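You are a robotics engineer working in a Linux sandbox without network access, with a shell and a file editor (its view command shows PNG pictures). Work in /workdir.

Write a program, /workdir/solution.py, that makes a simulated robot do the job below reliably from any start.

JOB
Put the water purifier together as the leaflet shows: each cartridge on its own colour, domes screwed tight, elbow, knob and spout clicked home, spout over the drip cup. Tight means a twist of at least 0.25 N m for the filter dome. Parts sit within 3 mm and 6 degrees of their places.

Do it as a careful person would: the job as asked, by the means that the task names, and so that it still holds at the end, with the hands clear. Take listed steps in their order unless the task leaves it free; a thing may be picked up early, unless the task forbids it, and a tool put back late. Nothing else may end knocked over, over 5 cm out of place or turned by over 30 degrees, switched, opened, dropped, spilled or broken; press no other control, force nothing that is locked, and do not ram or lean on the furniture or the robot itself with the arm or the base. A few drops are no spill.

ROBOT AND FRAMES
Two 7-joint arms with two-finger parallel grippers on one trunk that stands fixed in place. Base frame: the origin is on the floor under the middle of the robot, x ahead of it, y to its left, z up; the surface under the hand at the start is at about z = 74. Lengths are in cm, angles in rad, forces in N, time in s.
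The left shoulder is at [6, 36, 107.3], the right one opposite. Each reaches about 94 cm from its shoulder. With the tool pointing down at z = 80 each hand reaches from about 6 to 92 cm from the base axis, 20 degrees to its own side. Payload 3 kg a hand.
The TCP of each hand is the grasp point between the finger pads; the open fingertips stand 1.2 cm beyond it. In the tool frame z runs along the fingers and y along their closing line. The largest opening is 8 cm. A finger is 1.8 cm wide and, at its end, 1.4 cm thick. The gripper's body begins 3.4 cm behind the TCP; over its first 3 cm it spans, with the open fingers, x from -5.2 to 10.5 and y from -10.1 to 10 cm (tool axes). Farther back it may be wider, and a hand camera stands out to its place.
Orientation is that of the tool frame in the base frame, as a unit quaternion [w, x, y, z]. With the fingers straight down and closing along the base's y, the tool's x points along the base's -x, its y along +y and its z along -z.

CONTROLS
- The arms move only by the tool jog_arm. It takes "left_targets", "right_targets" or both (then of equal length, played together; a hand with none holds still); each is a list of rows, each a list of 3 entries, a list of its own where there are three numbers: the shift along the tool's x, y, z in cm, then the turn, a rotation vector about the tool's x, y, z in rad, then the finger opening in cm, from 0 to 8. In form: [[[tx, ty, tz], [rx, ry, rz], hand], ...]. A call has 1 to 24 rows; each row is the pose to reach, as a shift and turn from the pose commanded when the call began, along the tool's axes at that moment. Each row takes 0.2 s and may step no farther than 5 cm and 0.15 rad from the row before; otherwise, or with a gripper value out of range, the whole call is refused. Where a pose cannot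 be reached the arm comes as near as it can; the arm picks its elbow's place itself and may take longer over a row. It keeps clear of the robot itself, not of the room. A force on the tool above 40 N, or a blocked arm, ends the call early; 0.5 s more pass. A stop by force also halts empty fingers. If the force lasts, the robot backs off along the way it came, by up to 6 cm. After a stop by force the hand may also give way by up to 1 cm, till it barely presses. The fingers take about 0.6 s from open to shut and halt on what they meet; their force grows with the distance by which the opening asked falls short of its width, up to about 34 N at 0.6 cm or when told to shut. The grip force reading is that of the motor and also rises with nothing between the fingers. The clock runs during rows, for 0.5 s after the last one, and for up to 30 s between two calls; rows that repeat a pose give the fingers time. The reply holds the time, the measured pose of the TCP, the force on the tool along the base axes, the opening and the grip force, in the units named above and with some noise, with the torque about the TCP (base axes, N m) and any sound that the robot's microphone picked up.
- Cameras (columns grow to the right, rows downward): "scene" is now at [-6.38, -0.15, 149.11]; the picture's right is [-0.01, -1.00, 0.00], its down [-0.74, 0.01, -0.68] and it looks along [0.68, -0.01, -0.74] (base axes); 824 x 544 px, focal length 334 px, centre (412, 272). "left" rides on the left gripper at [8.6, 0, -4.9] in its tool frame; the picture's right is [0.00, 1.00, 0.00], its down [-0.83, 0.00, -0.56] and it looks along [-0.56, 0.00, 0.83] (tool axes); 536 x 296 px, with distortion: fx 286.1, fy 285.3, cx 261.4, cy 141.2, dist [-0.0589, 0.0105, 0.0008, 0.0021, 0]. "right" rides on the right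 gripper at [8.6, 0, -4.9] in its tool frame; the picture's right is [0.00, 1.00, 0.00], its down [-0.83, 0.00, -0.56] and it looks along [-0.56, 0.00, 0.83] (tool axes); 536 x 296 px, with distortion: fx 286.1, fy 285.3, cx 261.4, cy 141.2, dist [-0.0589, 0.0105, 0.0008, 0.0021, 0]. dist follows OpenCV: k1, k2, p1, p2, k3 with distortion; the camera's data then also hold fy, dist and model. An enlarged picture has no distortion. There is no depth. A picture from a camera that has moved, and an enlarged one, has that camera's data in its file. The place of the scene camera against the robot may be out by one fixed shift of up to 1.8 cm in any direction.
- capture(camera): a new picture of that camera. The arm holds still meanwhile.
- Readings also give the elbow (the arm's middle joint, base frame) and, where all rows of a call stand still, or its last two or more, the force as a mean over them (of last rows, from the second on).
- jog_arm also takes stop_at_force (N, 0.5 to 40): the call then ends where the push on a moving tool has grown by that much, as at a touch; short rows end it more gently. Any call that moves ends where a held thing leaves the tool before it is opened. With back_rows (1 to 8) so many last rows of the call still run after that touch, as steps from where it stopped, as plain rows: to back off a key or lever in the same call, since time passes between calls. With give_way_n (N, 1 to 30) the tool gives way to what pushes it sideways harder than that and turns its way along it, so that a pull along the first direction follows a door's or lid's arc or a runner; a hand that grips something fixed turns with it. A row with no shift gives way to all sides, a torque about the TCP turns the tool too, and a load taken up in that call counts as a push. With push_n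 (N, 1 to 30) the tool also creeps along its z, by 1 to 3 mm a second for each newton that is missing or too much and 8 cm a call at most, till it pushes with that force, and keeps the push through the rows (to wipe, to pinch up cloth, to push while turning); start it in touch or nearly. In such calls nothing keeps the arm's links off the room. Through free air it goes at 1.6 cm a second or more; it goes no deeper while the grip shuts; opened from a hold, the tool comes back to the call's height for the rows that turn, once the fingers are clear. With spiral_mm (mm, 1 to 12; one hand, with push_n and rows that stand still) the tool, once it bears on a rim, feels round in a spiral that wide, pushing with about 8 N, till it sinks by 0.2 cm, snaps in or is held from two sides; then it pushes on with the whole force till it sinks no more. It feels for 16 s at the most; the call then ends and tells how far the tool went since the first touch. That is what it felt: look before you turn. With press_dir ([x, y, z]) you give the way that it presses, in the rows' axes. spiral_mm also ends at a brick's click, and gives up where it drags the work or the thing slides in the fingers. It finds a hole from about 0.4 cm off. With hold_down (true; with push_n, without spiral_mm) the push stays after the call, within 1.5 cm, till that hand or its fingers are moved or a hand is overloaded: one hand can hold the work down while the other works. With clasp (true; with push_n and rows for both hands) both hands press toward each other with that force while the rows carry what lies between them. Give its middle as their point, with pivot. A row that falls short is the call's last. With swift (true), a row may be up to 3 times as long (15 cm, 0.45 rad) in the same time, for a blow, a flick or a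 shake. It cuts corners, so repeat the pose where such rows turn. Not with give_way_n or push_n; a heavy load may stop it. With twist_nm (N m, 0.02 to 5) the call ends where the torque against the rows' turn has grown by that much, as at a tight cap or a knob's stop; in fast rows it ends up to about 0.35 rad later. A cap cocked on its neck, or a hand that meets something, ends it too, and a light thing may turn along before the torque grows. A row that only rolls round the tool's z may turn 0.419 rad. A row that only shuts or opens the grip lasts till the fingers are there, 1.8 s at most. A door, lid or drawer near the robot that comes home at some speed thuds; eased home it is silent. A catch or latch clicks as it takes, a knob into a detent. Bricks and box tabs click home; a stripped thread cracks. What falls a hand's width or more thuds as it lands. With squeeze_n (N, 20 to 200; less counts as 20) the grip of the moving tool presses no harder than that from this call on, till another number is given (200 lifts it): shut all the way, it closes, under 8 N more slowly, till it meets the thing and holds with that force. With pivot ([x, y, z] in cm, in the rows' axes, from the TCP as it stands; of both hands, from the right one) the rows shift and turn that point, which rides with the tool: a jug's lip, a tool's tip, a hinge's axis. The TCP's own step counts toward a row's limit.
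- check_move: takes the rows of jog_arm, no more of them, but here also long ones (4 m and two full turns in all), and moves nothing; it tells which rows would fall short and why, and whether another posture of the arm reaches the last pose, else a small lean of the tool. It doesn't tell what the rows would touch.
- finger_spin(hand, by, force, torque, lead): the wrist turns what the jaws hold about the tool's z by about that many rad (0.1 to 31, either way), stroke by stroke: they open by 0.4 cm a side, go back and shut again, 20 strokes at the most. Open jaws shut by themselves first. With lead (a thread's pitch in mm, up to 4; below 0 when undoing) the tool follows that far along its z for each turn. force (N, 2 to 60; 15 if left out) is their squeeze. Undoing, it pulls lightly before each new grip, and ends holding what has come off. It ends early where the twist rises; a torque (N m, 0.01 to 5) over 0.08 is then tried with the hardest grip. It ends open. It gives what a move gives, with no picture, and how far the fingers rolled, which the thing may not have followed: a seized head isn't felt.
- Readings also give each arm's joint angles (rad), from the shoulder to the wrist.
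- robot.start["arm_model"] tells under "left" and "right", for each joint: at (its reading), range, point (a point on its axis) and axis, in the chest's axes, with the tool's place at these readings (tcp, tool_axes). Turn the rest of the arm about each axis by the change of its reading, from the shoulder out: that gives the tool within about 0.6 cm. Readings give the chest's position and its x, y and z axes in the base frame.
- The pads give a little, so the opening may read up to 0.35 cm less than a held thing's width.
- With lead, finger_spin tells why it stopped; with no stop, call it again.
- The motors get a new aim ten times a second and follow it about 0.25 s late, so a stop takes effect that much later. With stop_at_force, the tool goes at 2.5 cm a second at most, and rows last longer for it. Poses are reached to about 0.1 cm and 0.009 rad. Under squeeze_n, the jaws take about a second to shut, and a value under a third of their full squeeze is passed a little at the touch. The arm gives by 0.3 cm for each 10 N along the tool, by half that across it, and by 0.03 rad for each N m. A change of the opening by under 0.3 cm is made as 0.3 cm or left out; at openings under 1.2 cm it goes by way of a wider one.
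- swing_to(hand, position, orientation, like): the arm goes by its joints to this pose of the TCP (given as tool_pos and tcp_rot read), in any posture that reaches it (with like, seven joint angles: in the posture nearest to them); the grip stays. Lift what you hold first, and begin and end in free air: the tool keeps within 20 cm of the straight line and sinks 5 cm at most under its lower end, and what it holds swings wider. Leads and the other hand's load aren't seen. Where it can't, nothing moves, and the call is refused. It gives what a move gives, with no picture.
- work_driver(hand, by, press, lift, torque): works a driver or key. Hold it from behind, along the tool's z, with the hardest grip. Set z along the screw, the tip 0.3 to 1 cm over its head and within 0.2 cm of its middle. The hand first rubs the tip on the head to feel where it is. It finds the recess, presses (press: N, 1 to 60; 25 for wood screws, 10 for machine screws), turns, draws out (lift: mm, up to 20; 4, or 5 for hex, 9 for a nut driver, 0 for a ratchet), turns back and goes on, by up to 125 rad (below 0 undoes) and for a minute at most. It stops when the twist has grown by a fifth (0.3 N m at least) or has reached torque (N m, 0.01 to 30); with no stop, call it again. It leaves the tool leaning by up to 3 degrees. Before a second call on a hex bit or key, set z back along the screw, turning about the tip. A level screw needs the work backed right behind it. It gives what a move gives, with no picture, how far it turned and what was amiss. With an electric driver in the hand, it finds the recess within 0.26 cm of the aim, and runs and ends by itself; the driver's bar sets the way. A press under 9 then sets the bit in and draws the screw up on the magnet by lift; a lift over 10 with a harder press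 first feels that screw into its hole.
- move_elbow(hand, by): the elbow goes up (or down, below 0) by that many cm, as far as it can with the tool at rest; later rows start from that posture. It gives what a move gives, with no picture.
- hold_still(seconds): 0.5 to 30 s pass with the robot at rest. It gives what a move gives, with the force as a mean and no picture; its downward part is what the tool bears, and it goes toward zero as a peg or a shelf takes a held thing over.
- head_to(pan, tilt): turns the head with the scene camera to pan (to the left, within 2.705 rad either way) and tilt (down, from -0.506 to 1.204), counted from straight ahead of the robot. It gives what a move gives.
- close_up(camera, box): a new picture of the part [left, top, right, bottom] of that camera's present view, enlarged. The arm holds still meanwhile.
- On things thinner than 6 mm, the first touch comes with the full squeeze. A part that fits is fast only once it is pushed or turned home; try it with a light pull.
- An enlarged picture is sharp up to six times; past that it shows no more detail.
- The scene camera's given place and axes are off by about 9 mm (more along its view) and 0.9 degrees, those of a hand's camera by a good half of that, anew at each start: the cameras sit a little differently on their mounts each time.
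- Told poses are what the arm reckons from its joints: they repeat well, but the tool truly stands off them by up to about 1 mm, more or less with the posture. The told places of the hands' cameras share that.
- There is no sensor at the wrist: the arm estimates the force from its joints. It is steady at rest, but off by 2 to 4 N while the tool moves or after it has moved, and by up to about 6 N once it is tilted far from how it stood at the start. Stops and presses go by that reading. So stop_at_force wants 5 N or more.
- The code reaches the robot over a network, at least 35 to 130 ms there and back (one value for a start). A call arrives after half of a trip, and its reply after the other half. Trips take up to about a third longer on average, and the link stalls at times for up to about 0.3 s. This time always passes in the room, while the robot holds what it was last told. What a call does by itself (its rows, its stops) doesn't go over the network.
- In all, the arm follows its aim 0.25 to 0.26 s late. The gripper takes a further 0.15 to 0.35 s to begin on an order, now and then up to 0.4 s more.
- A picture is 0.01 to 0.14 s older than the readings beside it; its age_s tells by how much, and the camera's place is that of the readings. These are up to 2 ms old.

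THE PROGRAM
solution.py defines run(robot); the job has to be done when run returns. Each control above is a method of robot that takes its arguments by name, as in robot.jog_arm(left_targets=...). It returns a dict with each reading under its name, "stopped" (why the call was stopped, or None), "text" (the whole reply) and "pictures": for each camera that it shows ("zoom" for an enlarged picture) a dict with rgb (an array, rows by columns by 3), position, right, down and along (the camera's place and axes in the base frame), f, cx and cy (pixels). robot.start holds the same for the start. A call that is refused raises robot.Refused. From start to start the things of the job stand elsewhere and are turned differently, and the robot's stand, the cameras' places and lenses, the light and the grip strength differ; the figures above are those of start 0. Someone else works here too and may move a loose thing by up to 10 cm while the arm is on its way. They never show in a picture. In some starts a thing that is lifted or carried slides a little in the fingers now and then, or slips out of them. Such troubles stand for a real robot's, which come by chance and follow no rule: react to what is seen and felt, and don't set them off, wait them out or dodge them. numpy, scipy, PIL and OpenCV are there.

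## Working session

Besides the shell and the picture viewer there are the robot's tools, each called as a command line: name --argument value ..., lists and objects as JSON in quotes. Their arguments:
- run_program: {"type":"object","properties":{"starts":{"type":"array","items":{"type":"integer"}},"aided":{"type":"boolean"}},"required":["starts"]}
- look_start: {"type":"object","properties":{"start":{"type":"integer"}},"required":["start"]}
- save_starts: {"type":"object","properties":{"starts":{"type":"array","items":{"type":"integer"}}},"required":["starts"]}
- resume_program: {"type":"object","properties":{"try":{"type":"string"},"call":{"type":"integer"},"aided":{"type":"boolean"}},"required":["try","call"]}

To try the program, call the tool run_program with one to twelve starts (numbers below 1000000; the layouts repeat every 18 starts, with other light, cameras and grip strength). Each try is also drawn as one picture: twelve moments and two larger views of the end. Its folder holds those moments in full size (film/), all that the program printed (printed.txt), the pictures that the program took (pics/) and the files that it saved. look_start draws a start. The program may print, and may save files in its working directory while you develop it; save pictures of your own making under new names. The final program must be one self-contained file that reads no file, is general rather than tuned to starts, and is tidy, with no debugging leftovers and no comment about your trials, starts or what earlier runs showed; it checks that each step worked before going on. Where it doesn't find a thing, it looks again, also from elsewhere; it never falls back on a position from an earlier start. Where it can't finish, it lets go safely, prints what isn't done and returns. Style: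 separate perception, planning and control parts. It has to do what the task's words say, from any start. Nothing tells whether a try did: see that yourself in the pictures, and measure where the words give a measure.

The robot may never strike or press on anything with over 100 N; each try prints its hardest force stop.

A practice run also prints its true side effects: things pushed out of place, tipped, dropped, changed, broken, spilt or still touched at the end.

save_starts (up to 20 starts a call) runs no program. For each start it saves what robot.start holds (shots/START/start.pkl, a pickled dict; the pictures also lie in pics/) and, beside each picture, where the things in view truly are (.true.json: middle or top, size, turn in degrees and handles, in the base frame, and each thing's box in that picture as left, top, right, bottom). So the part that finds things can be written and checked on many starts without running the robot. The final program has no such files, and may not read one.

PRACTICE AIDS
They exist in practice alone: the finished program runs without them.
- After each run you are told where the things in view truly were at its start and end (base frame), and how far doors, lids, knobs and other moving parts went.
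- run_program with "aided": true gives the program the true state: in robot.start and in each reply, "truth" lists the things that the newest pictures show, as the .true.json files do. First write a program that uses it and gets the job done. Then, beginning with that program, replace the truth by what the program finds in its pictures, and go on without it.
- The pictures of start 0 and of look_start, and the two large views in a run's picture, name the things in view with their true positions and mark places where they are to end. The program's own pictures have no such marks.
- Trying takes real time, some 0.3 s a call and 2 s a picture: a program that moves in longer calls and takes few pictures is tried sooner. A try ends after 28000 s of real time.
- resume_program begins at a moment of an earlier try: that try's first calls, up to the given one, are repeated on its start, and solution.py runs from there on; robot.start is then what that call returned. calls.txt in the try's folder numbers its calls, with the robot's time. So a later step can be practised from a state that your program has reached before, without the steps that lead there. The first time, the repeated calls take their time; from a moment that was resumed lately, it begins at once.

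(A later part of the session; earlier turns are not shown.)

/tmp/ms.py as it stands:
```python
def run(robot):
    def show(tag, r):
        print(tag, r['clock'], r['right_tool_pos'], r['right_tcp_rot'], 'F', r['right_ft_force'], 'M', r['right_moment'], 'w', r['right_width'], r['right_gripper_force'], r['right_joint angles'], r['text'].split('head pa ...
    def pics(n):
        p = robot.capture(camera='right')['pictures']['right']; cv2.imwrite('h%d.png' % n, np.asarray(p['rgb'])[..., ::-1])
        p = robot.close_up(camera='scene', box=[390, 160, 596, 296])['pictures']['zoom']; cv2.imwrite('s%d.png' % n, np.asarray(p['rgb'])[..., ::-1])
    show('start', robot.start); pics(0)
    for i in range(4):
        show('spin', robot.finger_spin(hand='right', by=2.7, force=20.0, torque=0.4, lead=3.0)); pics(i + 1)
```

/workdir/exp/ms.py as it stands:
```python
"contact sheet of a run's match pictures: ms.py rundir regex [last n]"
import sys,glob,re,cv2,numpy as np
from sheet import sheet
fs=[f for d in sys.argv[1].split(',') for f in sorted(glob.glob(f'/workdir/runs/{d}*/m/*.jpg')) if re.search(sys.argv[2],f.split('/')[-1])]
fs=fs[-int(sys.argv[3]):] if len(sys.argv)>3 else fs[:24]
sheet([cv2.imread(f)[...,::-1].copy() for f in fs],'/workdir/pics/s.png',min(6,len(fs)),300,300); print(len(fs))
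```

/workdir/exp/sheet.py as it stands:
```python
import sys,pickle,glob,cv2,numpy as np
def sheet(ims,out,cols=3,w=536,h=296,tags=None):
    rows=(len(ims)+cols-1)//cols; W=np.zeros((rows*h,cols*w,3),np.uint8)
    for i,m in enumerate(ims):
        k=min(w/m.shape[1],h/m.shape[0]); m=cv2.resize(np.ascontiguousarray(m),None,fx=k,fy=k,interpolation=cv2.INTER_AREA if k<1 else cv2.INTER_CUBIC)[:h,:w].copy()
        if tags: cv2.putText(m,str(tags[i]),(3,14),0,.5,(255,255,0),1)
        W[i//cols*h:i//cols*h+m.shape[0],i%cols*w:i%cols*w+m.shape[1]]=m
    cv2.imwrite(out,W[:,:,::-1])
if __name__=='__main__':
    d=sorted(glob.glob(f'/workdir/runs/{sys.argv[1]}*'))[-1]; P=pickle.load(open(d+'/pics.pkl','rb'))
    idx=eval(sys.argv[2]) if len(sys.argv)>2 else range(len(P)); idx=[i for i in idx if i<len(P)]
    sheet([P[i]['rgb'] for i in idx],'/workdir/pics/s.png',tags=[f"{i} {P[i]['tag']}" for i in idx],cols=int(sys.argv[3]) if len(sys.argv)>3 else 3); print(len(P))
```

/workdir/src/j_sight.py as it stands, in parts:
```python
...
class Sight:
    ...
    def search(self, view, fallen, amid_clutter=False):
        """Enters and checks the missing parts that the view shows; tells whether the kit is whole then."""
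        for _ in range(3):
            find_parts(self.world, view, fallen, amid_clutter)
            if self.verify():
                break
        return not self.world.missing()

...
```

run_program --starts '[109,115,127,133,113,114]' --aided true

```text
start 109: the program ran to its end; ended at 2219 s after 1462 calls; force stops 0; side effects: none; picture: runs/040_start109/film.png
truly, at the start (base frame, cm): purifier base middle [52.2, -32.4, 77.1], turned -102.0 degrees; sealing ring middle [34.6, -16.5, 75.7], turned -102.0 degrees; sediment cartridge middle [38.4, 1.9, 78.2], turned -177.0 degrees; cartridge stopper middle [23.4, -31.2, 75.3], turned 167.0 degrees; sealing ring middle [33.0, -23.9, 75.7], turned -102.0 degrees; carbon cartridge middle [32.4, -7.2, 78.2], turned 146.0 degrees; cartridge stopper middle [38.5, -30.9, 75.3], turned 67.0 degrees; sealing ring middle [31.4, -31.2, 75.7], turned -102.0 degrees; mineral cartridge middle [41.3, -9.6, 78.2], turned -113.0 degrees; drip cup middle [37.4, -65.7, 74.9], turned -29.0 degrees; filter dome middle [48.8, -68.4, 76.7], turned -121.0 degrees; filter dome middle [39.6, -56.6, 76.7], turned -170.0 degrees; filter dome middle [57.4, -60.1, 76.7], turned -95.0 degrees; hose elbow middle [59.9, 3.1, 75.0], turned 61.0 degrees; curved spout middle [71.6, -2.4, 75.3], turned 173.0 degrees; tap knob middle [22.3, -37.2, 75.0], turned 178.0 degrees
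truly, at the end (base frame, cm): purifier base middle [52.3, -32.6, 77.1], turned -102.0 degrees; sediment cartridge middle [58.8, -23.8, 82.8], turned 160.0 degrees; carbon cartridge middle [56.8, -33.5, 82.8], turned 99.0 degrees; mineral cartridge middle [54.8, -43.3, 82.8], turned 180.0 degrees; drip cup middle [46.4, -35.4, 77.7], turned 58.0 degrees; drip grid middle [46.5, -35.3, 79.1], turned 48.0 degrees; filter dome middle [54.8, -43.3, 83.5], turned 139.0 degrees; filter dome middle [58.8, -23.7, 83.5], turned 179.0 degrees; filter dome middle [56.8, -33.5, 83.5], turned 176.0 degrees; hose elbow middle [49.7, -19.4, 79.3], turned -101.0 degrees; curved spout middle [45.5, -39.8, 83.2], turned -102.0 degrees; tap knob middle [48.1, -27.1, 78.2], turned -30.0 degrees
Setback: the knob is not home.
Setback: the drip grid is not home.
Setback: the drip grid is not home.
Setback: the drip grid is not home.
Setback: no drip cup can be seen.
The purifier is put together.
5696 s, cpu 328, 417 MB pics 493

start 115: the program ran to its end; ended at 1505 s after 972 calls; force stops 0; side effects: none; picture: runs/040_start115/film.png
truly, at the start (base frame, cm): purifier base middle [57.2, -22.7, 77.1], turned -96.0 degrees; sealing ring middle [42.5, -7.5, 75.7], turned -99.0 degrees; sediment cartridge middle [55.6, 1.6, 78.2], turned -40.0 degrees; cartridge stopper middle [46.7, 2.2, 75.3], turned 136.0 degrees; sealing ring middle [41.4, -14.9, 75.7], turned -99.0 degrees; carbon cartridge middle [52.4, 17.0, 78.2], turned 57.0 degrees; cartridge stopper middle [31.3, -43.4, 75.3], turned 35.0 degrees; sealing ring middle [40.2, -22.4, 75.7], turned -99.0 degrees; mineral cartridge middle [58.3, 9.0, 78.2], turned 171.0 degrees; cartridge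 stopper middle [32.6, -20.1, 75.3], turned 74.0 degrees; drip cup middle [60.2, -58.0, 74.9], turned 26.0 degrees; drip grid middle [33.6, -53.3, 75.1], turned 112.0 degrees; filter dome middle [48.4, -53.4, 76.7], turned 88.0 degrees; filter dome middle [53.7, -46.0, 76.7], turned 84.0 degrees; filter dome middle [77.3, -50.6, 76.7], turned 72.0 degrees; hose elbow middle [71.6, -21.3, 75.0], turned -94.0 degrees
truly, at the end (base frame, cm): purifier base middle [57.1, -22.7, 77.1], turned -97.0 degrees; sealing ring middle [62.8, -13.3, 77.0], turned -124.0 degrees; sediment cartridge middle [62.7, -13.3, 82.8], turned -55.0 degrees; cartridge stopper middle [62.7, -13.3, 87.4], turned 102.0 degrees; sealing ring middle [61.7, -23.3, 77.0], turned -138.0 degrees; carbon cartridge middle [61.5, -23.2, 82.8], turned -29.0 degrees; sealing ring middle [60.5, -33.1, 77.0], turned -149.0 degrees; mineral cartridge middle [60.4, -33.1, 82.8], turned 167.0 degrees; drip cup middle [51.3, -26.0, 77.7], turned 111.0 degrees; drip grid middle [51.4, -26.1, 79.1], turned -156.0 degrees; filter dome middle [61.6, -23.2, 83.5], turned -27.0 degrees; filter dome middle [62.8, -13.3, 83.5], turned -174.0 degrees; filter dome middle [60.5, -33.1, 83.5], turned 165.0 degrees; hose elbow middle [53.3, -9.8, 79.3], turned -97.0 degrees; curved spout middle [50.9, -30.5, 83.2], turned -96.0 degrees; tap knob middle [52.4, -17.6, 78.2], turned 177.0 degrees
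The purifier is put together.
3668 s, cpu 232, 481 MB pics 337

start 127: the program ran to its end; ended at 1720 s after 1083 calls; force stops 0; side effects: none; picture: runs/040_start127/film.png
truly, at the start (base frame, cm): purifier base middle [52.2, -32.4, 77.1], turned -102.0 degrees; sealing ring middle [34.6, -16.5, 75.7], turned -102.0 degrees; sediment cartridge middle [38.4, 1.9, 78.2], turned -177.0 degrees; cartridge stopper middle [23.4, -31.2, 75.3], turned 167.0 degrees; sealing ring middle [33.0, -23.9, 75.7], turned -102.0 degrees; carbon cartridge middle [32.4, -7.2, 78.2], turned 146.0 degrees; cartridge stopper middle [38.5, -30.9, 75.3], turned 67.0 degrees; sealing ring middle [31.4, -31.2, 75.7], turned -102.0 degrees; mineral cartridge middle [41.3, -9.6, 78.2], turned -113.0 degrees; drip cup middle [37.4, -65.7, 74.9], turned -29.0 degrees; filter dome middle [48.8, -68.4, 76.7], turned -121.0 degrees; filter dome middle [39.6, -56.6, 76.7], turned -170.0 degrees; filter dome middle [57.4, -60.1, 76.7], turned -95.0 degrees; hose elbow middle [59.9, 3.1, 75.0], turned 61.0 degrees; curved spout middle [71.6, -2.4, 75.3], turned 173.0 degrees; tap knob middle [22.3, -37.2, 75.0], turned 178.0 degrees
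truly, at the end (base frame, cm): purifier base middle [52.1, -32.5, 77.1], turned -102.0 degrees; sediment cartridge middle [58.6, -23.7, 82.8], turned 128.0 degrees; carbon cartridge middle [56.5, -33.5, 82.8], turned 87.0 degrees; sealing ring middle [58.7, -23.7, 77.0], turned -38.0 degrees; mineral cartridge middle [54.4, -43.3, 82.8], turned -168.0 degrees; drip cup middle [46.1, -35.3, 77.7], turned 62.0 degrees; drip grid middle [46.2, -35.4, 79.1], turned 18.0 degrees; filter dome middle [54.5, -43.3, 83.5], turned 146.0 degrees; filter dome middle [58.7, -23.7, 83.5], turned 179.0 degrees; filter dome middle [56.6, -33.5, 83.5], turned -161.0 degrees; hose elbow middle [49.6, -19.3, 79.3], turned -102.0 degrees; curved spout middle [45.2, -39.7, 83.2], turned -102.0 degrees; tap knob middle [47.9, -27.0, 78.2], turned -19.0 degrees
Setback: the fingers met something on their way to the stopper.
Setback: the left hand did not get where it should (None).
The purifier is put together.
3899 s, cpu 237, 482 MB pics 376

start 133: the program ran to its end; ended at 1720 s after 1071 calls; force stops 0; side effects: none; picture: runs/040_start133/film.png
truly, at the start (base frame, cm): purifier base middle [57.2, -22.7, 77.1], turned -96.0 degrees; sealing ring middle [42.5, -7.5, 75.7], turned -99.0 degrees; sediment cartridge middle [55.6, 1.6, 78.2], turned -40.0 degrees; cartridge stopper middle [46.7, 2.2, 75.3], turned 136.0 degrees; sealing ring middle [41.4, -14.9, 75.7], turned -99.0 degrees; carbon cartridge middle [52.4, 17.0, 78.2], turned 57.0 degrees; cartridge stopper middle [31.3, -43.4, 75.3], turned 35.0 degrees; sealing ring middle [40.2, -22.4, 75.7], turned -99.0 degrees; mineral cartridge middle [58.3, 9.0, 78.2], turned 171.0 degrees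; cartridge stopper middle [32.6, -20.1, 75.3], turned 74.0 degrees; drip cup middle [60.2, -58.0, 74.9], turned 26.0 degrees; drip grid middle [33.6, -53.3, 75.1], turned 112.0 degrees; filter dome middle [48.4, -53.4, 76.7], turned 88.0 degrees; filter dome middle [53.7, -46.0, 76.7], turned 84.0 degrees; filter dome middle [77.3, -50.6, 76.7], turned 72.0 degrees; hose elbow middle [71.6, -21.3, 75.0], turned -94.0 degrees
truly, at the end (base frame, cm): purifier base middle [57.3, -22.7, 77.1], turned -96.0 degrees; sediment cartridge middle [63.0, -13.4, 82.8], turned -68.0 degrees; carbon cartridge middle [62.0, -23.2, 82.8], turned -20.0 degrees; mineral cartridge middle [60.7, -33.2, 82.8], turned 121.0 degrees; drip cup middle [51.6, -26.0, 77.7], turned 119.0 degrees; drip grid middle [51.7, -26.1, 79.1], turned -156.0 degrees; filter dome middle [60.8, -33.2, 83.5], turned -115.0 degrees; filter dome middle [63.0, -13.3, 83.5], turned -93.0 degrees; filter dome middle [61.9, -23.2, 83.5], turned -117.0 degrees; hose elbow middle [53.5, -9.9, 79.3], turned -96.0 degrees; curved spout middle [51.2, -30.6, 83.2], turned -96.0 degrees; tap knob middle [52.7, -17.7, 78.2], turned 13.0 degrees
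Setback: the filter dome has moved.
The purifier is put together.
4046 s, cpu 323, 456 MB pics 368

start 113: the program ran to its end; ended at 1685 s after 1073 calls; force stops 0; side effects: none; picture: runs/040_start113/film.png
truly, at the start (base frame, cm): purifier base middle [56.9, -22.4, 77.1], turned -85.0 degrees; sealing ring middle [37.8, -9.2, 75.7], turned -89.0 degrees; sediment cartridge middle [42.1, 11.0, 78.2], turned 77.0 degrees; cartridge stopper middle [44.0, -43.9, 75.3], turned -85.0 degrees; sealing ring middle [37.9, -16.7, 75.7], turned -89.0 degrees; carbon cartridge middle [50.1, 6.9, 78.2], turned 69.0 degrees; cartridge stopper middle [31.4, -31.9, 75.3], turned -29.0 degrees; sealing ring middle [38.1, -24.2, 75.7], turned -89.0 degrees; mineral cartridge middle [30.7, 2.5, 78.2], turned -99.0 degrees; cartridge stopper middle [50.2, -45.9, 75.3], turned -68.0 degrees; drip cup middle [56.8, -57.3, 74.9], turned -20.0 degrees; drip grid middle [47.3, -55.5, 75.1], turned 67.0 degrees; filter dome middle [66.0, -55.0, 76.7], turned 177.0 degrees; filter dome middle [57.2, -47.2, 80.2], turned -72.0 degrees; filter dome middle [74.2, -48.4, 76.7], turned -162.0 degrees; hose elbow middle [42.2, -1.3, 75.0], turned -34.0 degrees
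truly, at the end (base frame, cm): purifier base middle [56.8, -22.4, 77.1], turned -85.0 degrees; sediment cartridge middle [60.6, -12.1, 82.8], turned 35.0 degrees; carbon cartridge middle [61.3, -21.9, 82.8], turned 67.0 degrees; mineral cartridge middle [62.2, -32.0, 82.8], turned 176.0 degrees; drip cup middle [51.9, -26.9, 77.7], turned 107.0 degrees; drip grid middle [52.0, -26.9, 79.1], turned 139.0 degrees; filter dome middle [61.4, -22.0, 83.5], turned 171.0 degrees; filter dome middle [60.5, -12.0, 83.5], turned -42.0 degrees; filter dome middle [62.2, -32.0, 83.5], turned 179.0 degrees; hose elbow middle [50.6, -10.5, 79.3], turned -85.0 degrees; curved spout middle [52.4, -31.3, 83.2], turned -86.0 degrees; tap knob middle [51.2, -18.4, 78.2], turned -53.0 degrees
Setback: the right hand did not get where it should (stopped in row 12 (right hand): the held thing left the tool; the commanded pose is now the measured one).
Setback: the hose elbow has moved.
Setback: the spout cannot be put there as it is held.
The purifier is put together.
4034 s, cpu 247, 420 MB pics 354

start 114: the program ran to its end; ended at 1398 s after 974 calls; force stops 0; side effects: none; picture: runs/040_start114/film.png
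truly, at the start (base frame, cm): purifier base middle [61.9, -27.6, 77.1], turned -87.0 degrees; sealing ring middle [45.3, -10.8, 75.7], turned -100.0 degrees; sediment cartridge middle [70.9, 5.5, 78.2], turned -59.0 degrees; cartridge stopper middle [31.0, -43.8, 75.3], turned -32.0 degrees; sealing ring middle [44.0, -18.2, 75.7], turned -100.0 degrees; carbon cartridge middle [60.8, -1.8, 78.2], turned -97.0 degrees; cartridge stopper middle [33.4, -37.8, 75.3], turned 59.0 degrees; sealing ring middle [42.8, -25.6, 75.7], turned -100.0 degrees; mineral cartridge middle [50.4, -1.7, 78.2], turned 36.0 degrees; cartridge stopper middle [64.8, -51.9, 75.3], turned 85.0 degrees; drip cup middle [48.4, -55.3, 74.9], turned 7.0 degrees; drip grid middle [37.6, -58.5, 75.1], turned -99.0 degrees; filter dome middle [50.2, -47.2, 80.2], turned -103.0 degrees; filter dome middle [57.4, -51.0, 80.2], turned -113.0 degrees; filter dome middle [74.3, -58.4, 76.7], turned -10.0 degrees; hose elbow middle [78.8, 2.0, 75.0], turned -92.0 degrees
truly, at the end (base frame, cm): purifier base middle [61.7, -27.5, 77.1], turned -87.0 degrees; sealing ring middle [66.2, -27.3, 77.0], turned -113.0 degrees; sediment cartridge middle [65.8, -17.2, 82.8], turned -65.0 degrees; carbon cartridge middle [66.2, -27.2, 82.8], turned -121.0 degrees; mineral cartridge middle [66.7, -37.3, 82.8], turned -4.0 degrees; drip cup middle [56.6, -31.6, 77.7], turned 69.0 degrees; drip grid middle [56.7, -31.7, 79.1], turned 6.0 degrees; filter dome middle [66.3, -27.2, 83.5], turned -108.0 degrees; filter dome middle [65.8, -17.3, 83.5], turned -84.0 degrees; filter dome middle [66.8, -37.2, 83.5], turned 140.0 degrees; hose elbow middle [55.8, -15.4, 79.3], turned -87.0 degrees; curved spout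 middle [56.9, -36.2, 83.2], turned -88.0 degrees; tap knob middle [56.2, -23.2, 78.2], turned 1.0 degrees
The purifier is put together.
3576 s, cpu 182, 439 MB pics 328
```

```bash
cd /workdir; grep -h "twist [0-9-]\|screwed" runs/040*/log.txt | awk '{ if ($2=="twist") printf "%s ", $3; else printf "=>%s/%s; ", $3,$5}'; echo; awk '/PLAN knob/{p=1} p' runs/040_start109/log.txt | grep -v "jog_a\|swing\|glance\|find" | cut -c1-165 | head -100
```

```text
0.84 =>0.93/0.86; 0.04 0.85 =>0.91/0.82; 0.03 0.90 =>0.90/0.92; 0.62 =>0.92/0.92; 0.49 =>0.91/0.88; 0.49 =>0.93/0.89; 0.02 0.64 =>0.91/0.87; 0.55 =>0.91/0.88; 0.56 =>0.91/0.91; 0.64 =>0.91/0.86; 0.81 =>0.92/0.90; 0.61 =>0.91/0.88; 0.75 =>0.91/0.91; 0.73 =>0.92/0.83; 0.50 =>0.91/0.85; 0.52 =>0.90/0.92; 0.74 =>0.91/0.86; 0.67 =>0.91/0.91; 
3367 PLAN knob | knob 4.1 left grip 3 lean 25 carry goal clock 1293.9
3384 in hand #274 knob 0.67 sh0.91 sn0.79 e9898989 [-0.23, -0.02, 0.54] tilt 154 moved [0.08, -0.02, -0.12, -0.07, -1.18, -0.03]
3406 in hand #277 knob 0.56 sh0.91 sn0.87 e9998869 [-0.16, 0.0, 0.52] tilt 154 moved [0.07, 0.02, -0.02, -0.04, 0.11, -0.02]
3407 seat #278 purifier base 0.42 sh0.39 sn0.71 e8778999 [52.49, -32.57, 77.1] tilt 0 moved [0.12, -0.03, -0.0, -0.0, -0.0, -0.07]
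3419 left 0.36 [-0.   -0.02]
3442 home True left 0.19
3455 seat #281 purifier base 0.33 sh0.34 sn0.74 e8770099 [52.54, -32.63, 77.1] tilt 0 moved [0.04, -0.05, -0.0, 0.0, 0.0, -0.01]
3456 check #281 knob 0.41 sh1.00 sn0.58 e7888749 [48.18, -27.13, 78.57] tilt 1 moved [-0.01, 0.07, 0.4, -0.36, 0.95, 0.07]
3456 SETBACK the knob is not home
3485 inspect #284 knob 0.43 sh1.00 sn0.42 e6679859 [48.46, -26.98, 78.06] tilt 12 
3502 inspect #286 knob 0.47 sh1.00 sn0.43 e8647869 [48.19, -27.17, 78.01] tilt 4 
3504 PLAN knob | knob 2.9 left grip 4 lean 23 carry goal clock 1367.5
3527 home True left -0.18
3541 seat #292 purifier base 0.31 sh0.24 sn0.69 e4499999 [52.55, -32.64, 77.1] tilt 0 moved [0.01, -0.01, 0.0, 0.0, -0.0, -0.05]
3541 check #292 knob 0.47 sh1.00 sn0.93 e8787859 [48.16, -27.15, 78.26] tilt 1 moved [-0.05, 0.02, 0.09, -5.16, -0.55, -4.24]
3561 inspect #294 hose elbow 0.60 sh1.00 sn0.84 e8898879 [59.96, 3.13, 74.96] tilt 90 
3568 PLAN hose elbow | hose elbow 17.0 left grip 78 lean 1 carry ([39.0, 0.5, 75.0], None) clock 1398.8
3596 in hand #298 hose elbow 0.44 sh0.93 sn0.89 e8999949 [-0.99, 0.03, 0.52] tilt 90 moved [-0.11, 0.03, 0.1, -0.12, 0.09, 0.25]
3610 in hand #300 hose elbow 0.50 sh0.93 sn0.95 e9999959 [-1.0, 0.01, 0.55] tilt 90 moved [-0.01, -0.02, 0.03, -0.07, -0.6, -0.24]
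3616 left -0.07 [ 0.04 -0.04]
3633 inspect #302 hose elbow 0.72 sh1.00 sn0.93 e9988989 [40.12, -0.32, 74.94] tilt 90 
3637 PLAN hose elbow | hose elbow 9.8 left grip 12 lean 52 carry ([56.8, -2.6, 76.2], 'block') clock 1436.6
3664 in hand #306 hose elbow 0.71 sh1.00 sn0.96 e9999989 [0.01, 0.0, 1.64] tilt 143 moved [0.03, 0.0, 0.04, 0.16, -0.95, -0.05]
3688 in hand #309 hose elbow 0.49 sh1.00 sn0.90 e9999949 [0.04, 0.03, 1.66] tilt 143 moved [0.02, 0.03, 0.03, -0.18, -0.13, 0.06]
3689 seat #310 block 0.54 sh0.94 sn0.63 e7686688 [59.38, -4.84, 75.08] tilt 0 moved [-0.06, -0.14, 0.0, -0.0, 0.0, -0.0]
3697 left 0.05 [0.05 0.02]
3715 inspect #312 hose elbow 0.52 sh1.00 sn0.58 e7787779 [56.12, -2.23, 77.21] tilt 0 
3717 PLAN hose elbow | hose elbow 1.9 left grip 19 lean 0 carry goal clock 1477.4
3738 in hand #316 hose elbow 0.49 sh0.97 sn0.87 e9988959 [-0.04, -0.01, 1.55] tilt 180 moved [-0.04, -0.01, 0.0, 0.19, -0.37, 0.03]
3756 in hand #319 hose elbow 0.47 sh0.97 sn0.88 e8798959 [-0.08, -0.0, 1.49] tilt 180 moved [-0.04, 0.01, -0.06, 0.13, -0.0, 0.12]
3758 seat #320 purifier base 0.23 sh0.39 sn0.65 e4335869 [52.46, -32.73, 77.1] tilt 0 moved [-0.09, -0.09, 0.0, -0.0, -0.0, -0.02]
3774 left 0.80 [0.05 0.04]
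3808 home True left 0.02
3822 seat #323 purifier base 0.28 sh0.39 sn0.81 e0474099 [52.57, -32.71, 77.1] tilt 0 moved [0.11, 0.02, -0.0, -0.0, -0.0, -0.04]
3823 check #323 hose elbow 0.64 sh1.00 sn0.80 e8888889 [49.73, -19.4, 79.28] tilt 0 moved [-0.02, 0.15, 0.03, 0.09, -0.07, -0.28]
3849 inspect #325 drip cup 0.54 sh1.00 sn0.62 e6687895 [37.14, -65.86, 74.58] tilt 2 
3850 PLAN drip cup | drip cup 3.5 right grip 2 lean 12 carry goal clock 1533.2
3877 in hand #329 drip cup 0.56 sh0.99 sn0.65 e7996894 [0.22, -0.06, 1.02] tilt 168 moved [-0.03, -0.06, -0.16, -0.6, -0.23, 0.13]
3895 in hand #332 drip cup 0.53 sh0.99 sn0.81 e6897693 [0.27, -0.1, 0.97] tilt 168 moved [0.05, -0.04, -0.05, -0.37, 0.14, 0.08]
3896 seat #333 purifier base 0.26 sh0.42 sn0.79 e6609666 [52.24, -32.63, 77.1] tilt 0 moved [-0.33, 0.08, 0.0, -0.0, 0.0, 0.05]
3905 left 0.02 [ 0.02 -0.05]
3905 home True left 0.02
3928 seat #336 purifier base 0.39 sh0.33 sn0.81 e7697999 [52.51, -32.61, 77.1] tilt 0 moved [0.27, 0.02, 0.0, -0.0, -0.0, 0.04]
3928 check #336 drip cup 0.52 sh1.00 sn0.55 e7776695 [46.39, -35.48, 77.65] tilt 0 moved [-0.15, 0.04, -0.05, -0.24, -0.07, -0.0]
3940 inspect #338 drip grid 0.60 sh1.00 sn0.62 e7686698 [20.25, -61.33, 75.09] tilt 1 
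3941 PLAN drip grid | drip grid 6.9 right grip 3 lean 25 carry goal clock 1580.8
3967 in hand #342 drip grid 0.62 sh0.57 sn0.84 e9988899 [-0.69, -0.14, 1.48] tilt 155 moved [-0.01, -0.14, 0.01, 0.37, -0.29, -0.04]
3979 in hand #345 drip grid 0.56 sh0.60 sn0.84 e9988897 [-0.67, -0.17, 1.5] tilt 155 moved [0.02, -0.03, 0.02, 0.09, 0.49, -0.13]
3980 seat #346 drip cup 0.34 sh0.54 sn0.71 e7808885 [46.72, -35.89, 77.7] tilt 0 moved [0.18, -0.36, 0.0, 0.0, -0.0, -0.0]
3992 left 0.46 [ 0.03 -0.02]
3995 in hand #347 drip grid 0.54 sh0.57 sn0.73 e9987996 [-0.61, -0.16, 1.47] tilt 162 moved [0.06, 0.01, -0.04, -0.1, 6.93, 0.18]
3996 seat #348 drip cup 0.23 sh0.35 sn0.67 e9700883 [46.53, -35.85, 77.7] tilt 0 moved [-0.2, 0.03, -0.0, -0.0, 0.0, 0.0]
4119 left 0.08 [0. 0.]
4125 home True left -0.02
4155 seat #351 purifier base 0.32 sh0.26 sn0.87 e9959089 [52.52, -32.62, 77.1] tilt 0 moved [0.0, -0.01, 0.0, -0.0, 0.0, -0.0]
4156 check #351 drip grid 0.68 sh1.00 sn0.79 e7888897 [46.43, -35.83, 79.38] tilt 13 moved [-0.12, -0.3, 0.31, -12.08, -2.46, -0.01]
4156 SETBACK the drip grid is not home
4184 inspect #354 drip grid 0.64 sh1.00 sn0.64 e7788896 [46.42, -35.9, 79.19] tilt 12 
4190 inspect #356 drip grid 0.46 sh1.00 sn0.53 e5564696 [46.4, -35.87, 79.33] tilt 13 
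4191 PLAN drip grid | drip grid 3.3 right grip 1 lean 10 carry goal clock 1656.9
4213 in hand #360 drip grid 0.56 sh0.64 sn0.79 e8888898 [-0.19, -0.13, 1.58] tilt 168 moved [0.13, -0.13, 0.07, 0.05, 0.1, -0.23]
4222 in hand #363 drip grid 0.53 sh0.61 sn0.80 e9789896 [-0.15, -0.16, 1.49] tilt 169 moved [0.05, -0.03, -0.1, 0.01, 0.51, 0.12]
4223 seat #364 drip cup 0.26 sh0.38 sn0.61 e7807592 [47.2, -35.85, 77.7] tilt 0 moved [0.38, -0.08, 0.0, 0.0, 0.0, -0.0]
4232 left 0.55 [ 0.06 -0.03]
4236 in hand #365 drip grid 0.53 sh0.64 sn0.82 e9787896 [-0.12, -0.16, 1.48] tilt 169 moved [0.03, -0.0, -0.01, -0.06, 0.22, 0.18]
4237 seat #366 drip cup 0.26 sh0.45 sn0.65 e6808690 [47.24, -35.89, 77.7] tilt 0 moved [0.04, -0.04, 0.0, 0.0, 0.0, -0.0]
4375 left 0.13 [0. 0.]
4384 home True left 0.14
4404 seat #369 purifier base 0.37 sh0.34 sn0.88 e9798989 [52.26, -32.66, 77.1] tilt 0 moved [-0.25, -0.04, 0.0, 0.0, -0.0, 0.05]
4404 check #369 drip grid 0.66 sh1.00 sn0.74 e8897796 [46.64, -35.47, 79.54] tilt 8 moved [0.36, 0.12, 0.47, -0.44, -7.16, 6.83]
4404 SETBACK the drip grid is not home
4433 inspect #372 drip grid 0.69 sh1.00 sn0.86 e7998896 [46.86, -35.4, 79.25] tilt 11 
4440 inspect #374 drip grid 0.70 sh1.00 sn0.78 e8899896 [46.85, -35.36, 79.32] tilt 10 
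4442 PLAN drip grid | drip grid 2.7 right grip 1 lean 5 carry goal clock 1726.0
4469 in hand #378 drip grid 0.56 sh0.64 sn0.66 e9987897 [-0.25, -0.13, 1.54] tilt 167 moved [0.07, -0.13, 0.02, 0.1, -0.66, -0.5]
4478 in hand #381 drip grid 0.51 sh0.64 sn0.83 e9686996 [-0.25, -0.15, 1.45] tilt 168 moved [0.01, -0.01, -0.09, 0.04, 0.41, 0.2]
4479 seat #382 drip cup 0.22 sh0.23 sn0.85 e9200890 [47.45, -35.84, 77.7] tilt 0 moved [0.38, -0.19, 0.0, -0.0, 0.0, 0.0]
4492 left 0.47 [ 0.09 -0.  ]
4497 in hand #383 drip grid 0.50 sh0.61 sn0.53 e7868796 [-0.22, -0.16, 1.44] tilt 165 moved [0.03, -0.01, -0.01, -0.05, -2.42, 0.14]
4498 seat #384 drip cup 0.21 sh0.20 sn0.87 e9800990 [47.49, -35.89, 77.7] tilt 0 moved [0.04, -0.05, 0.0, -0.0, 0.0, 0.0]
4655 left 0.23 [0. 0.]
4668 home True left 0.18
4697 seat #387 purifier base 0.36 sh0.34 sn0.89 e9799979 [52.24, -32.69, 77.1] tilt 0 moved [-0.02, -0.03, 0.0, 0.0, -0.0, -0.0]
4698 check #387 drip grid 0.59 sh1.00 sn0.68 e7867796 [46.53, -35.97, 79.51] tilt 8 moved [0.25, -0.36, 0.43, -3.89, -7.55, -6.21]
4698 SETBACK the drip grid is not home
4727 seat #391 purifier base 0.36 sh0.33 sn0.89 e4799989 [52.64, -32.5, 77.1] tilt 0 moved [0.4, 0.19, -0.0, 0.0, -0.0, -0.03]
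4728 check #391 knob 0.41 sh1.00 sn0.50 e7899749 [48.29, -27.09, 78.23] tilt 4 moved [0.0, -0.05, 0.05, -0.52, 0.12, 0.01]
4737 seat #394 purifier base 0.32 sh0.23 sn0.94 e8978979 [52.43, -32.71, 77.1] tilt 0 moved [-0.21, -0.21, -0.0, 0.0, -0.0, 0.05]
4737 check #394 drip cup 0.15 sh0.70 sn0.37 e4321365 [47.18, -35.7, 77.63] tilt 0 moved [-0.07, 0.02, -0.07, -0.17, 0.2, 0.0]
4745 inspect #396 drip grid 0.69 sh1.00 sn0.87 e8888897 [46.59, -35.98, 79.24] tilt 8 
4755 inspect #398 drip cup 0.32 sh0.88 sn0.30 e6545574 [46.64, -35.92, 78.21] tilt 2 
4769 inspect #400 drip cup 0.18 sh1.00 sn0.53 e2252364 [30.6, -30.35, 77.61] tilt 105 
4783 inspect #402 drip cup 0.20 sh1.00 sn0.40 e5142473 [31.44, -25.38, 78.18] tilt 110 
4836 inspect #411 drip cup 0.24 sh1.00 sn0.41 e4432483 [37.29, -17.96, 76.99] tilt 93 
4901 inspect #420 drip cup 0.24 sh1.00 sn0.41 e3452567 [38.64, -16.98, 76.84] tilt 110 
4915 inspect #422 drip cup 0.12 sh1.00 sn0.45 e2141346 [37.33, -23.93, 76.56] tilt 110 
4926 inspect #424 drip cup 0.19 sh1.00 sn0.48 e2443363 [35.62, -23.92, 78.14] tilt 110 
4951 inspect #426 drip cup 0.14 sh1.00 sn0.48 e3151355 [38.11, -20.59, 76.99] tilt 58 
4981 inspect #428 drip cup 0.19 sh1.00 sn0.45 e5241582 [33.23, -21.96, 77.42] tilt 96 
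4993 inspect #430 drip cup 0.16 sh1.00 sn0.44 e2352093 [33.28, -18.2, 77.81] tilt 114 
```

```bash
cd /workdir && awk '$1>4993' runs/040_start109/log.txt | grep -v "jog_a\|swing\|glance\|find" | cut -c1-165 | grep -v "inspect.*drip cup 0.[12]" | head -30; python3 exp/ms.py 040_start109 "(seat_3[3-8].*(cup|base)|check_3(36|51|94)|inspect_398)" 20; grep "mount\|calibrated" runs/040_start109/log.txt | cut -c1-200
```

```text
5019 inspect #434 drip grid 0.58 sh1.00 sn0.64 e8866696 [46.46, -35.91, 79.53] tilt 9 
5022 PLAN drip cup | drip grid 5.7 right grip 1 lean 5 carry ([47.3, -59.5, 74.0], None) clock 1963.5
5051 in hand #438 drip grid 0.55 sh0.62 sn0.79 e9986897 [-0.32, -0.12, 1.57] tilt 168 moved [0.0, -0.12, 0.06, 0.02, 0.22, -0.29]
5065 in hand #440 drip grid 0.59 sh0.62 sn0.81 e9986999 [-0.29, -0.16, 1.55] tilt 168 moved [0.03, -0.03, -0.02, -0.21, -0.1, -0.17]
5071 left -0.02 [ 0.02 -0.02]
5077 SETBACK no drip cup can be seen
5126 inspect #443 drip cup 0.51 sh1.00 sn0.64 e7788792 [46.6, -35.56, 77.76] tilt 3 
5127 PLAN drip cup | drip cup 3.5 right grip 0 lean 3 carry goal clock 2014.7
5159 in hand #447 drip cup 0.47 sh1.00 sn0.48 e6577877 [0.45, -0.01, 0.84] tilt 177 moved [0.45, -0.01, -0.21, 0.02, 3.04, -0.0]
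5171 in hand #450 drip cup 0.41 sh1.00 sn0.55 e6577691 [0.41, -0.01, 0.83] tilt 177 moved [-0.04, -0.01, -0.01, 0.06, -0.19, -0.0]
5172 seat #451 purifier base 0.22 sh0.40 sn0.72 e4550459 [52.28, -32.65, 77.1] tilt 0 moved [-0.15, 0.06, -0.0, 0.0, -0.0, 0.02]
5185 left 0.31 [0.05 0.05]
5188 in hand #452 drip cup 0.41 sh1.00 sn0.49 e6577891 [0.4, -0.03, 0.84] tilt 175 moved [-0.02, -0.02, 0.01, -0.23, 2.18, 0.02]
5189 seat #453 purifier base 0.21 sh0.40 sn0.74 e4434659 [52.29, -32.66, 77.1] tilt 0 moved [0.01, -0.01, -0.0, 0.0, -0.0, 0.03]
5363 left 0.09 [0. 0.]
5363 home True left 0.09
5388 seat #456 purifier base 0.35 sh0.25 sn0.75 e9799989 [52.47, -32.56, 77.1] tilt 0 moved [0.17, 0.11, 0.0, -0.0, 0.0, -0.0]
5389 check #456 drip cup 0.57 sh1.00 sn0.69 e6887795 [46.38, -35.62, 77.65] tilt 0 moved [-0.13, -0.09, -0.05, -0.22, 0.06, 0.0]
5399 inspect #458 drip grid 0.72 sh1.00 sn0.70 e7689899 [47.55, -59.5, 74.71] tilt 1 
5400 PLAN drip grid | drip grid 2.0 right grip 0 lean 1 carry goal clock 2078.1
5426 in hand #462 drip grid 0.58 sh0.69 sn0.79 e8968898 [0.24, -0.13, 1.18] tilt 179 moved [0.24, -0.13, -0.19, 0.09, 0.66, -0.37]
5440 in hand #465 drip grid 0.60 sh0.69 sn0.76 e9989997 [0.23, -0.14, 1.17] tilt 179 moved [-0.01, -0.01, -0.02, -0.26, 0.38, -0.02]
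5441 seat #466 drip cup 0.40 sh0.71 sn0.68 e7808792 [46.32, -35.58, 77.7] tilt 1 moved [-0.2, -0.06, -0.0, 0.0, -0.0, -0.0]
5449 left -0.06 [-0.   -0.05]
5456 home True left 0.03
5475 seat #469 purifier base 0.33 sh0.23 sn0.77 e9899989 [52.49, -32.58, 77.1] tilt 0 moved [0.02, -0.02, -0.0, -0.0, 0.0, -0.01]
5475 check #469 drip grid 0.47 sh1.00 sn0.54 e5664696 [46.49, -35.47, 79.05] tilt 0 moved [-0.04, 0.04, -0.03, -0.23, 0.19, 0.11]
5498 inspect #471 spout 0.78 sh1.00 sn0.85 e9899999 [71.48, -2.42, 75.39] tilt 99 
5501 PLAN spout | spout 8.3 left grip 2 lean 44 carry ([56.8, -2.8, 76.2], 'block') clock 2126.1
5526 in hand #475 spout 0.51 sh0.59 sn0.95 e9099999 [-0.44, -2.93, 0.08] tilt 125 moved [-0.05, -0.0, -0.0, 0.08, 0.18, -0.01]
19
  73 calibrated #17 purifier base 0.52 sh0.35 sn0.91 e8788899 [52.34, -32.43, 77.1] tilt 0 
  74 mount [-0.172  0.151 -1.528 -0.004  0.006 -0.007] rms [0.011, 0.007, 0.012, 0.014, 0.026, 0.013, 0.014, 0.012, 0.016, 0.047, 0.022, 0.012]
 120 calibrated #33 purifier base 0.46 sh0.30 sn0.94 e7787799 [52.29, -32.43, 77.1] tilt 0 
 120 mount [-0.051 -0.057 -0.775 -0.01   0.002  0.   ] rms [0.009, 0.006, 0.013, 0.009, 0.007, 0.007, 0.013, 0.01, 0.017, 0.007, 0.019, 0.008]
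1681     jog_a r 15 {'twist_nm': 0.4} [58.79, -23.58, 88.35] F [0.0, 3.7, 1.6] w 5.24 M 0.25 stopped in row 8 (right hand): the torque grew by the amount asked; the commanded pose is now the measured 
2072     jog_a r 15 {'twist_nm': 0.4} [56.63, -33.51, 89.21] F [-0.3, -0.5, 2.1] w 5.26 M 0.32 stopped in row 10 (right hand): the torque grew by the amount asked; the commanded pose is now the measur
2496     jog_a r 16 {'twist_nm': 0.4} [56.75, -33.46, 88.37] F [-1.3, 0.7, 2.5] w 5.28 M 0.17 stopped in row 13 (right hand): the torque grew by the amount asked; the commanded pose is now the measure
2951     jog_a r 15 {'twist_nm': 0.4} [54.82, -43.27, 88.93] F [2.2, 0.5, 3.5] w 5.29 M 0.42 stopped in row 9 (right hand): the torque grew by the amount asked; the commanded pose is now the measured 
3294     jog_a r 16 {'twist_nm': 0.4} [54.8, -43.36, 88.34] F [1.5, 0.1, 2.4] w 5.17 M -0.13 stopped in row 15 (right hand): the torque grew by the amount asked; the commanded pose is now the measured
```

View /workdir/pics/s.png

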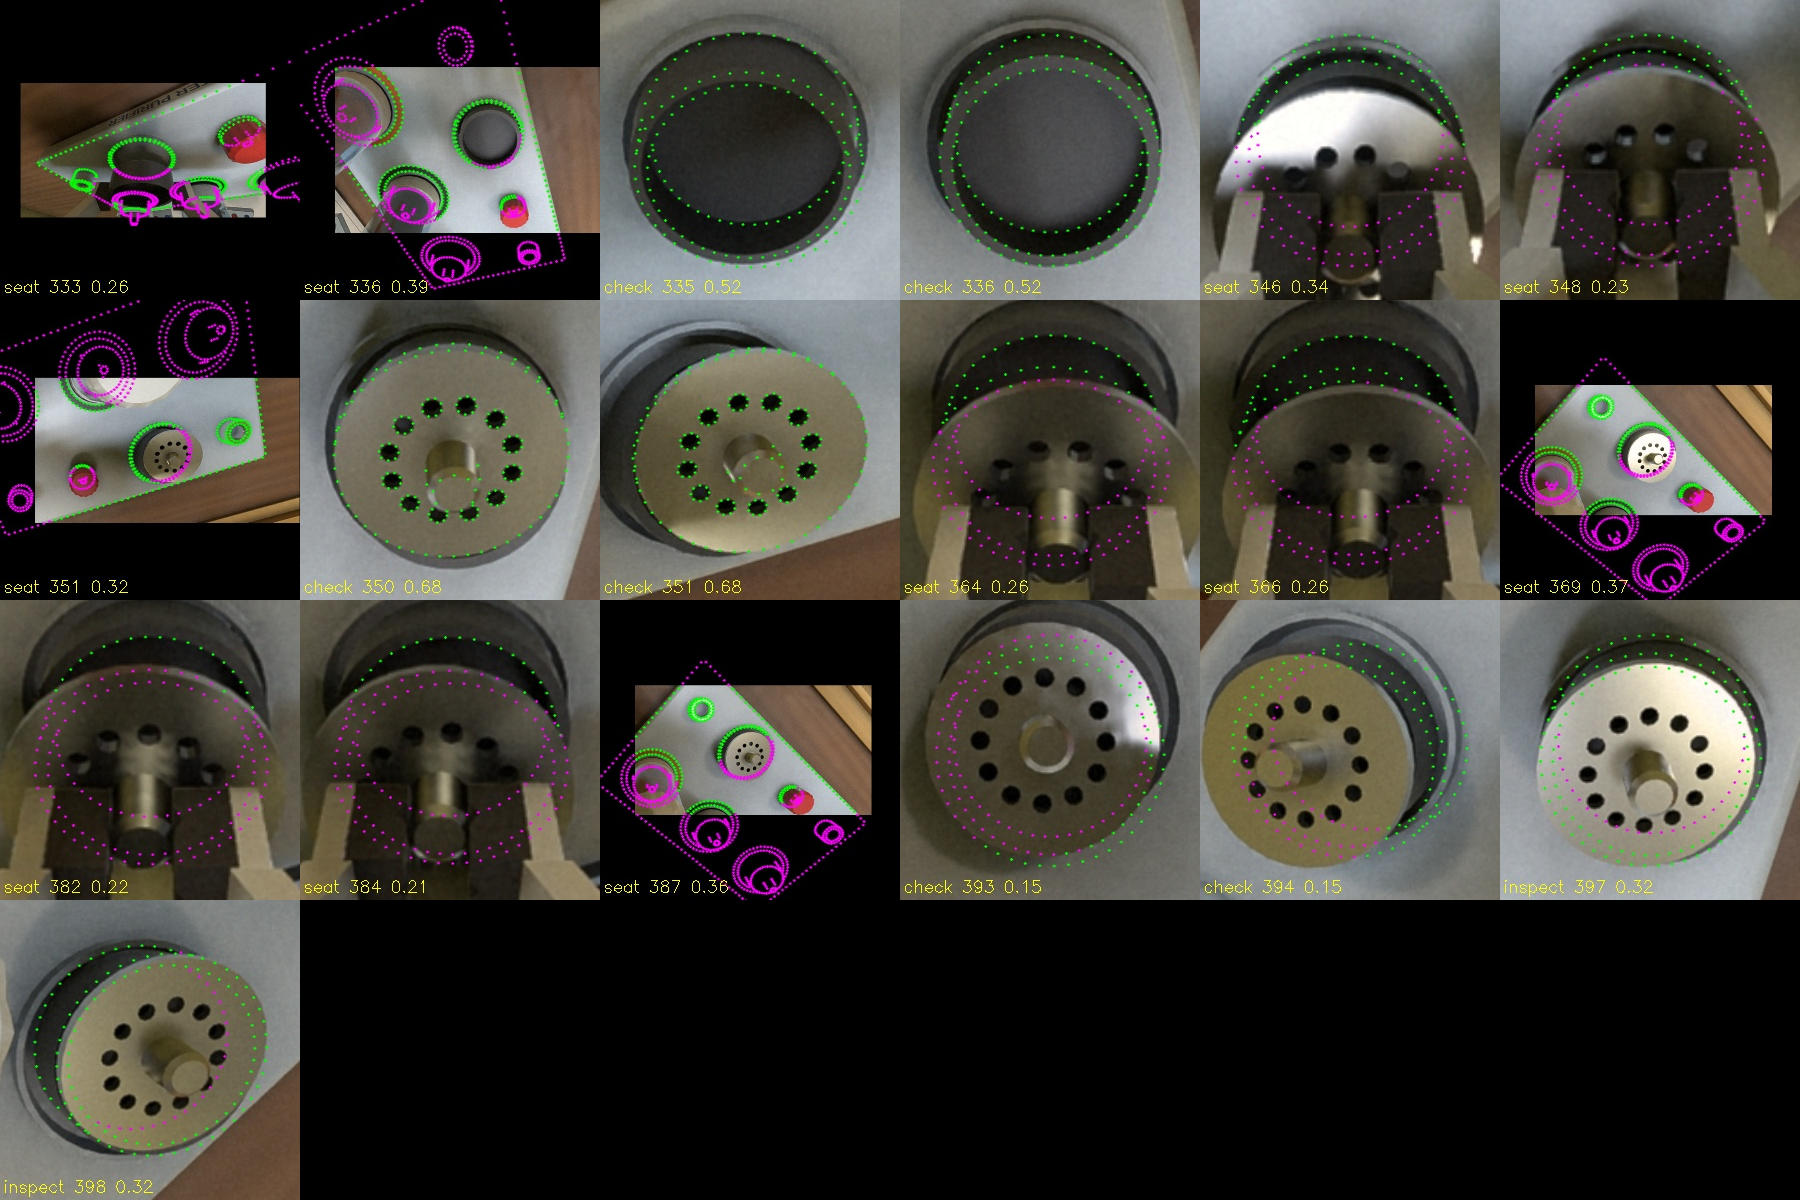

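```bash
cd /workdir && cat > exp/cal_stats.py <<'EOF'
import re,glob,sys,numpy as np,collections
for f in sorted(glob.glob('/workdir/runs/%s*/log.txt'%sys.argv[1])):
    hand='r'; Y=collections.defaultdict(list); S=collections.defaultdict(list); M=[]; cup=[]
    for l in open(f):
        m=re.match(r'\s*\d+\s+(jog_a|swing) (\w)',l)
        if m: hand=m[2]
        m=re.search(r'in hand #\d+ (.*?) \d.* \[(.*?)\] tilt',l)
        if m and any(k in m[1] for k in('cartr','stopper','knob','drip','dome')): Y[hand,m[1].split()[-1][:4]].append(eval(m[2])[1])
        m=re.search(r'seat #\d+ purifier.* moved \[(.*?)\]',l)
        if m: S[hand].append(np.hypot(*eval(m[1])[:2]))
        m=re.search(r'seat #\d+ drip cup.* moved \[(.*?)\]',l)
        if m: cup.append('%.2f'%np.hypot(*eval(m[1])[:2])); want=1
        m=re.search(r' mount \[(.*?)\]',l)
        if m: M.append(float(m[1].split()[2]))
    print(f.split('/')[3],' '.join('%s%s%+.2f'%(h,k[:2],np.median(v)) for (h,k),v in sorted(Y.items())),'|',' '.join('%s%.2f'%(h,np.sqrt(np.mean(np.square(v)))) for h,v in sorted(S.items())),np.round(M,1),'cup',*cup)
EOF
python3 exp/cal_stats.py "0[34][05-7]" | grep -v "^030"
```

```text
035_start72 lca+0.03 ldo+0.06 rca+0.02 rcu+0.04 rdo+0.01 rgr+0.01 rkn+0.02 rst+0.02 | l0.08 r0.07 [-1.1 -0.1] cup 0.15
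035_start76 ldo+0.01 rca-0.01 rcu+0.00 rdo+0.01 rgr-0.06 rkn-0.01 rst+0.01 | r0.06 [ 0.  -0.2] cup 0.06
035_start81 lca+0.04 ldo+0.00 lst+0.01 rca-0.04 rdo-0.01 rkn-0.01 rst-0.01 | l0.09 r0.10 [ 0.2 -0.5] cup
035_start83 rca-0.04 rcu-0.06 rdo-0.03 rgr-0.04 rkn-0.06 rst-0.04 | r0.05 [ 0.8 -0.4] cup 0.14
035_start87 lcu-0.01 lkn-0.01 rca+0.04 rcu+0.05 rdo+0.01 rgr+0.04 rst+0.04 | l0.04 r0.05 [-0. -1.] cup 0.07
036_start91 lkn-0.01 lst-0.03 rca-0.05 rcu+0.00 rdo-0.02 rst-0.01 | l0.08 r0.09 [ 0.2 -0.2] cup
036_start92 ldo+0.07 rca+0.01 rcu-0.01 rdo+0.01 rgr+0.00 rkn+0.00 rst+0.01 | r0.05 [ 0.9 -0.9] cup 0.08
036_start93 ldo-0.03 rca+0.02 rcu-0.01 rdo+0.01 rgr+0.03 rkn+0.02 rst+0.00 | l0.14 r0.08 [-1.3  0.3] cup 0.01
036_start97 lca+0.05 rca+0.00 rst-0.03 | r0.04 [0.1 1. ] cup
036_start98 lca-0.06 ldo-0.04 lst-0.07 rca-0.01 rcu-0.01 rdo-0.01 rgr-0.03 rkn-0.01 rst-0.01 | l0.08 r0.04 [ 0.  -0.1] cup 0.13
037_start84 lcu-0.01 ldo-0.01 lst+0.01 rca-0.04 rcu-0.02 rdo-0.02 rgr-0.03 rkn-0.04 rst-0.03 | l0.06 r0.10 [-0.4 -0.5] cup 0.12
037_start85 rca+0.07 rcu+0.04 rdo+0.04 rgr+0.07 rkn+0.07 rst+0.06 | r0.12 [0.6 0.4] cup 0.21
037_start86 lkn-0.01 rca+0.02 rcu+0.04 rdo+0.02 rgr+0.03 rst+0.03 | l0.05 r0.08 [0.2 0.2] cup 0.17
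037_start88 ldo+0.05 rca+0.01 rcu-0.03 rdo-0.01 rgr+0.01 rkn-0.01 rst+0.00 | l0.08 r0.05 [-0.2  0.1] cup 0.07
037_start89 lca-0.02 ldo+0.00 lkn+0.01 rca-0.07 rcu-0.07 rdo-0.05 rgr-0.07 rkn-0.06 rst-0.06 | l0.08 r0.06 [-1.3 -0.5] cup 0.03
037_start99 lca+0.03 ldo+0.04 lst+0.07 rca-0.01 rcu-0.01 rdo+0.01 rgr-0.01 rkn+0.01 rst+0.01 | l0.10 r0.08 [0.2 0.2] cup 0.14
040_start109 lkn-0.01 lst+0.00 rca-0.12 rcu-0.03 rdo-0.06 rgr-0.15 rst-0.11 | l0.13 r0.19 [-1.5 -0.8] cup 0.40 0.20 0.39 0.06 0.42 0.06 0.21
040_start113 ldo+0.01 lst-0.03 rca+0.07 rcu+0.03 rdo+0.03 rgr+0.08 rkn+0.07 rst+0.08 | l0.03 r0.07 [-0.   1.1] cup 0.10
040_start114 rca-0.01 rcu+0.01 rdo+0.00 rgr-0.03 rkn-0.04 rst-0.01 | r0.05 [-0.5  0.5] cup 0.12
040_start115 rca+0.00 rcu-0.06 rdo-0.01 rgr-0.01 rkn-0.02 rst-0.01 | r0.06 [-1.5 -0.5] cup 0.23
040_start127 lkn+0.01 lst-0.01 rca-0.07 rcu-0.10 rdo-0.05 rgr-0.09 rst-0.10 | l0.07 r0.09 [0.1 0.8] cup 0.10
040_start133 ldo-0.01 rca+0.01 rcu+0.04 rdo+0.01 rgr+0.02 rkn+0.01 rst+0.03 | l0.12 r0.08 [-0.3  0.8] cup 0.16
```

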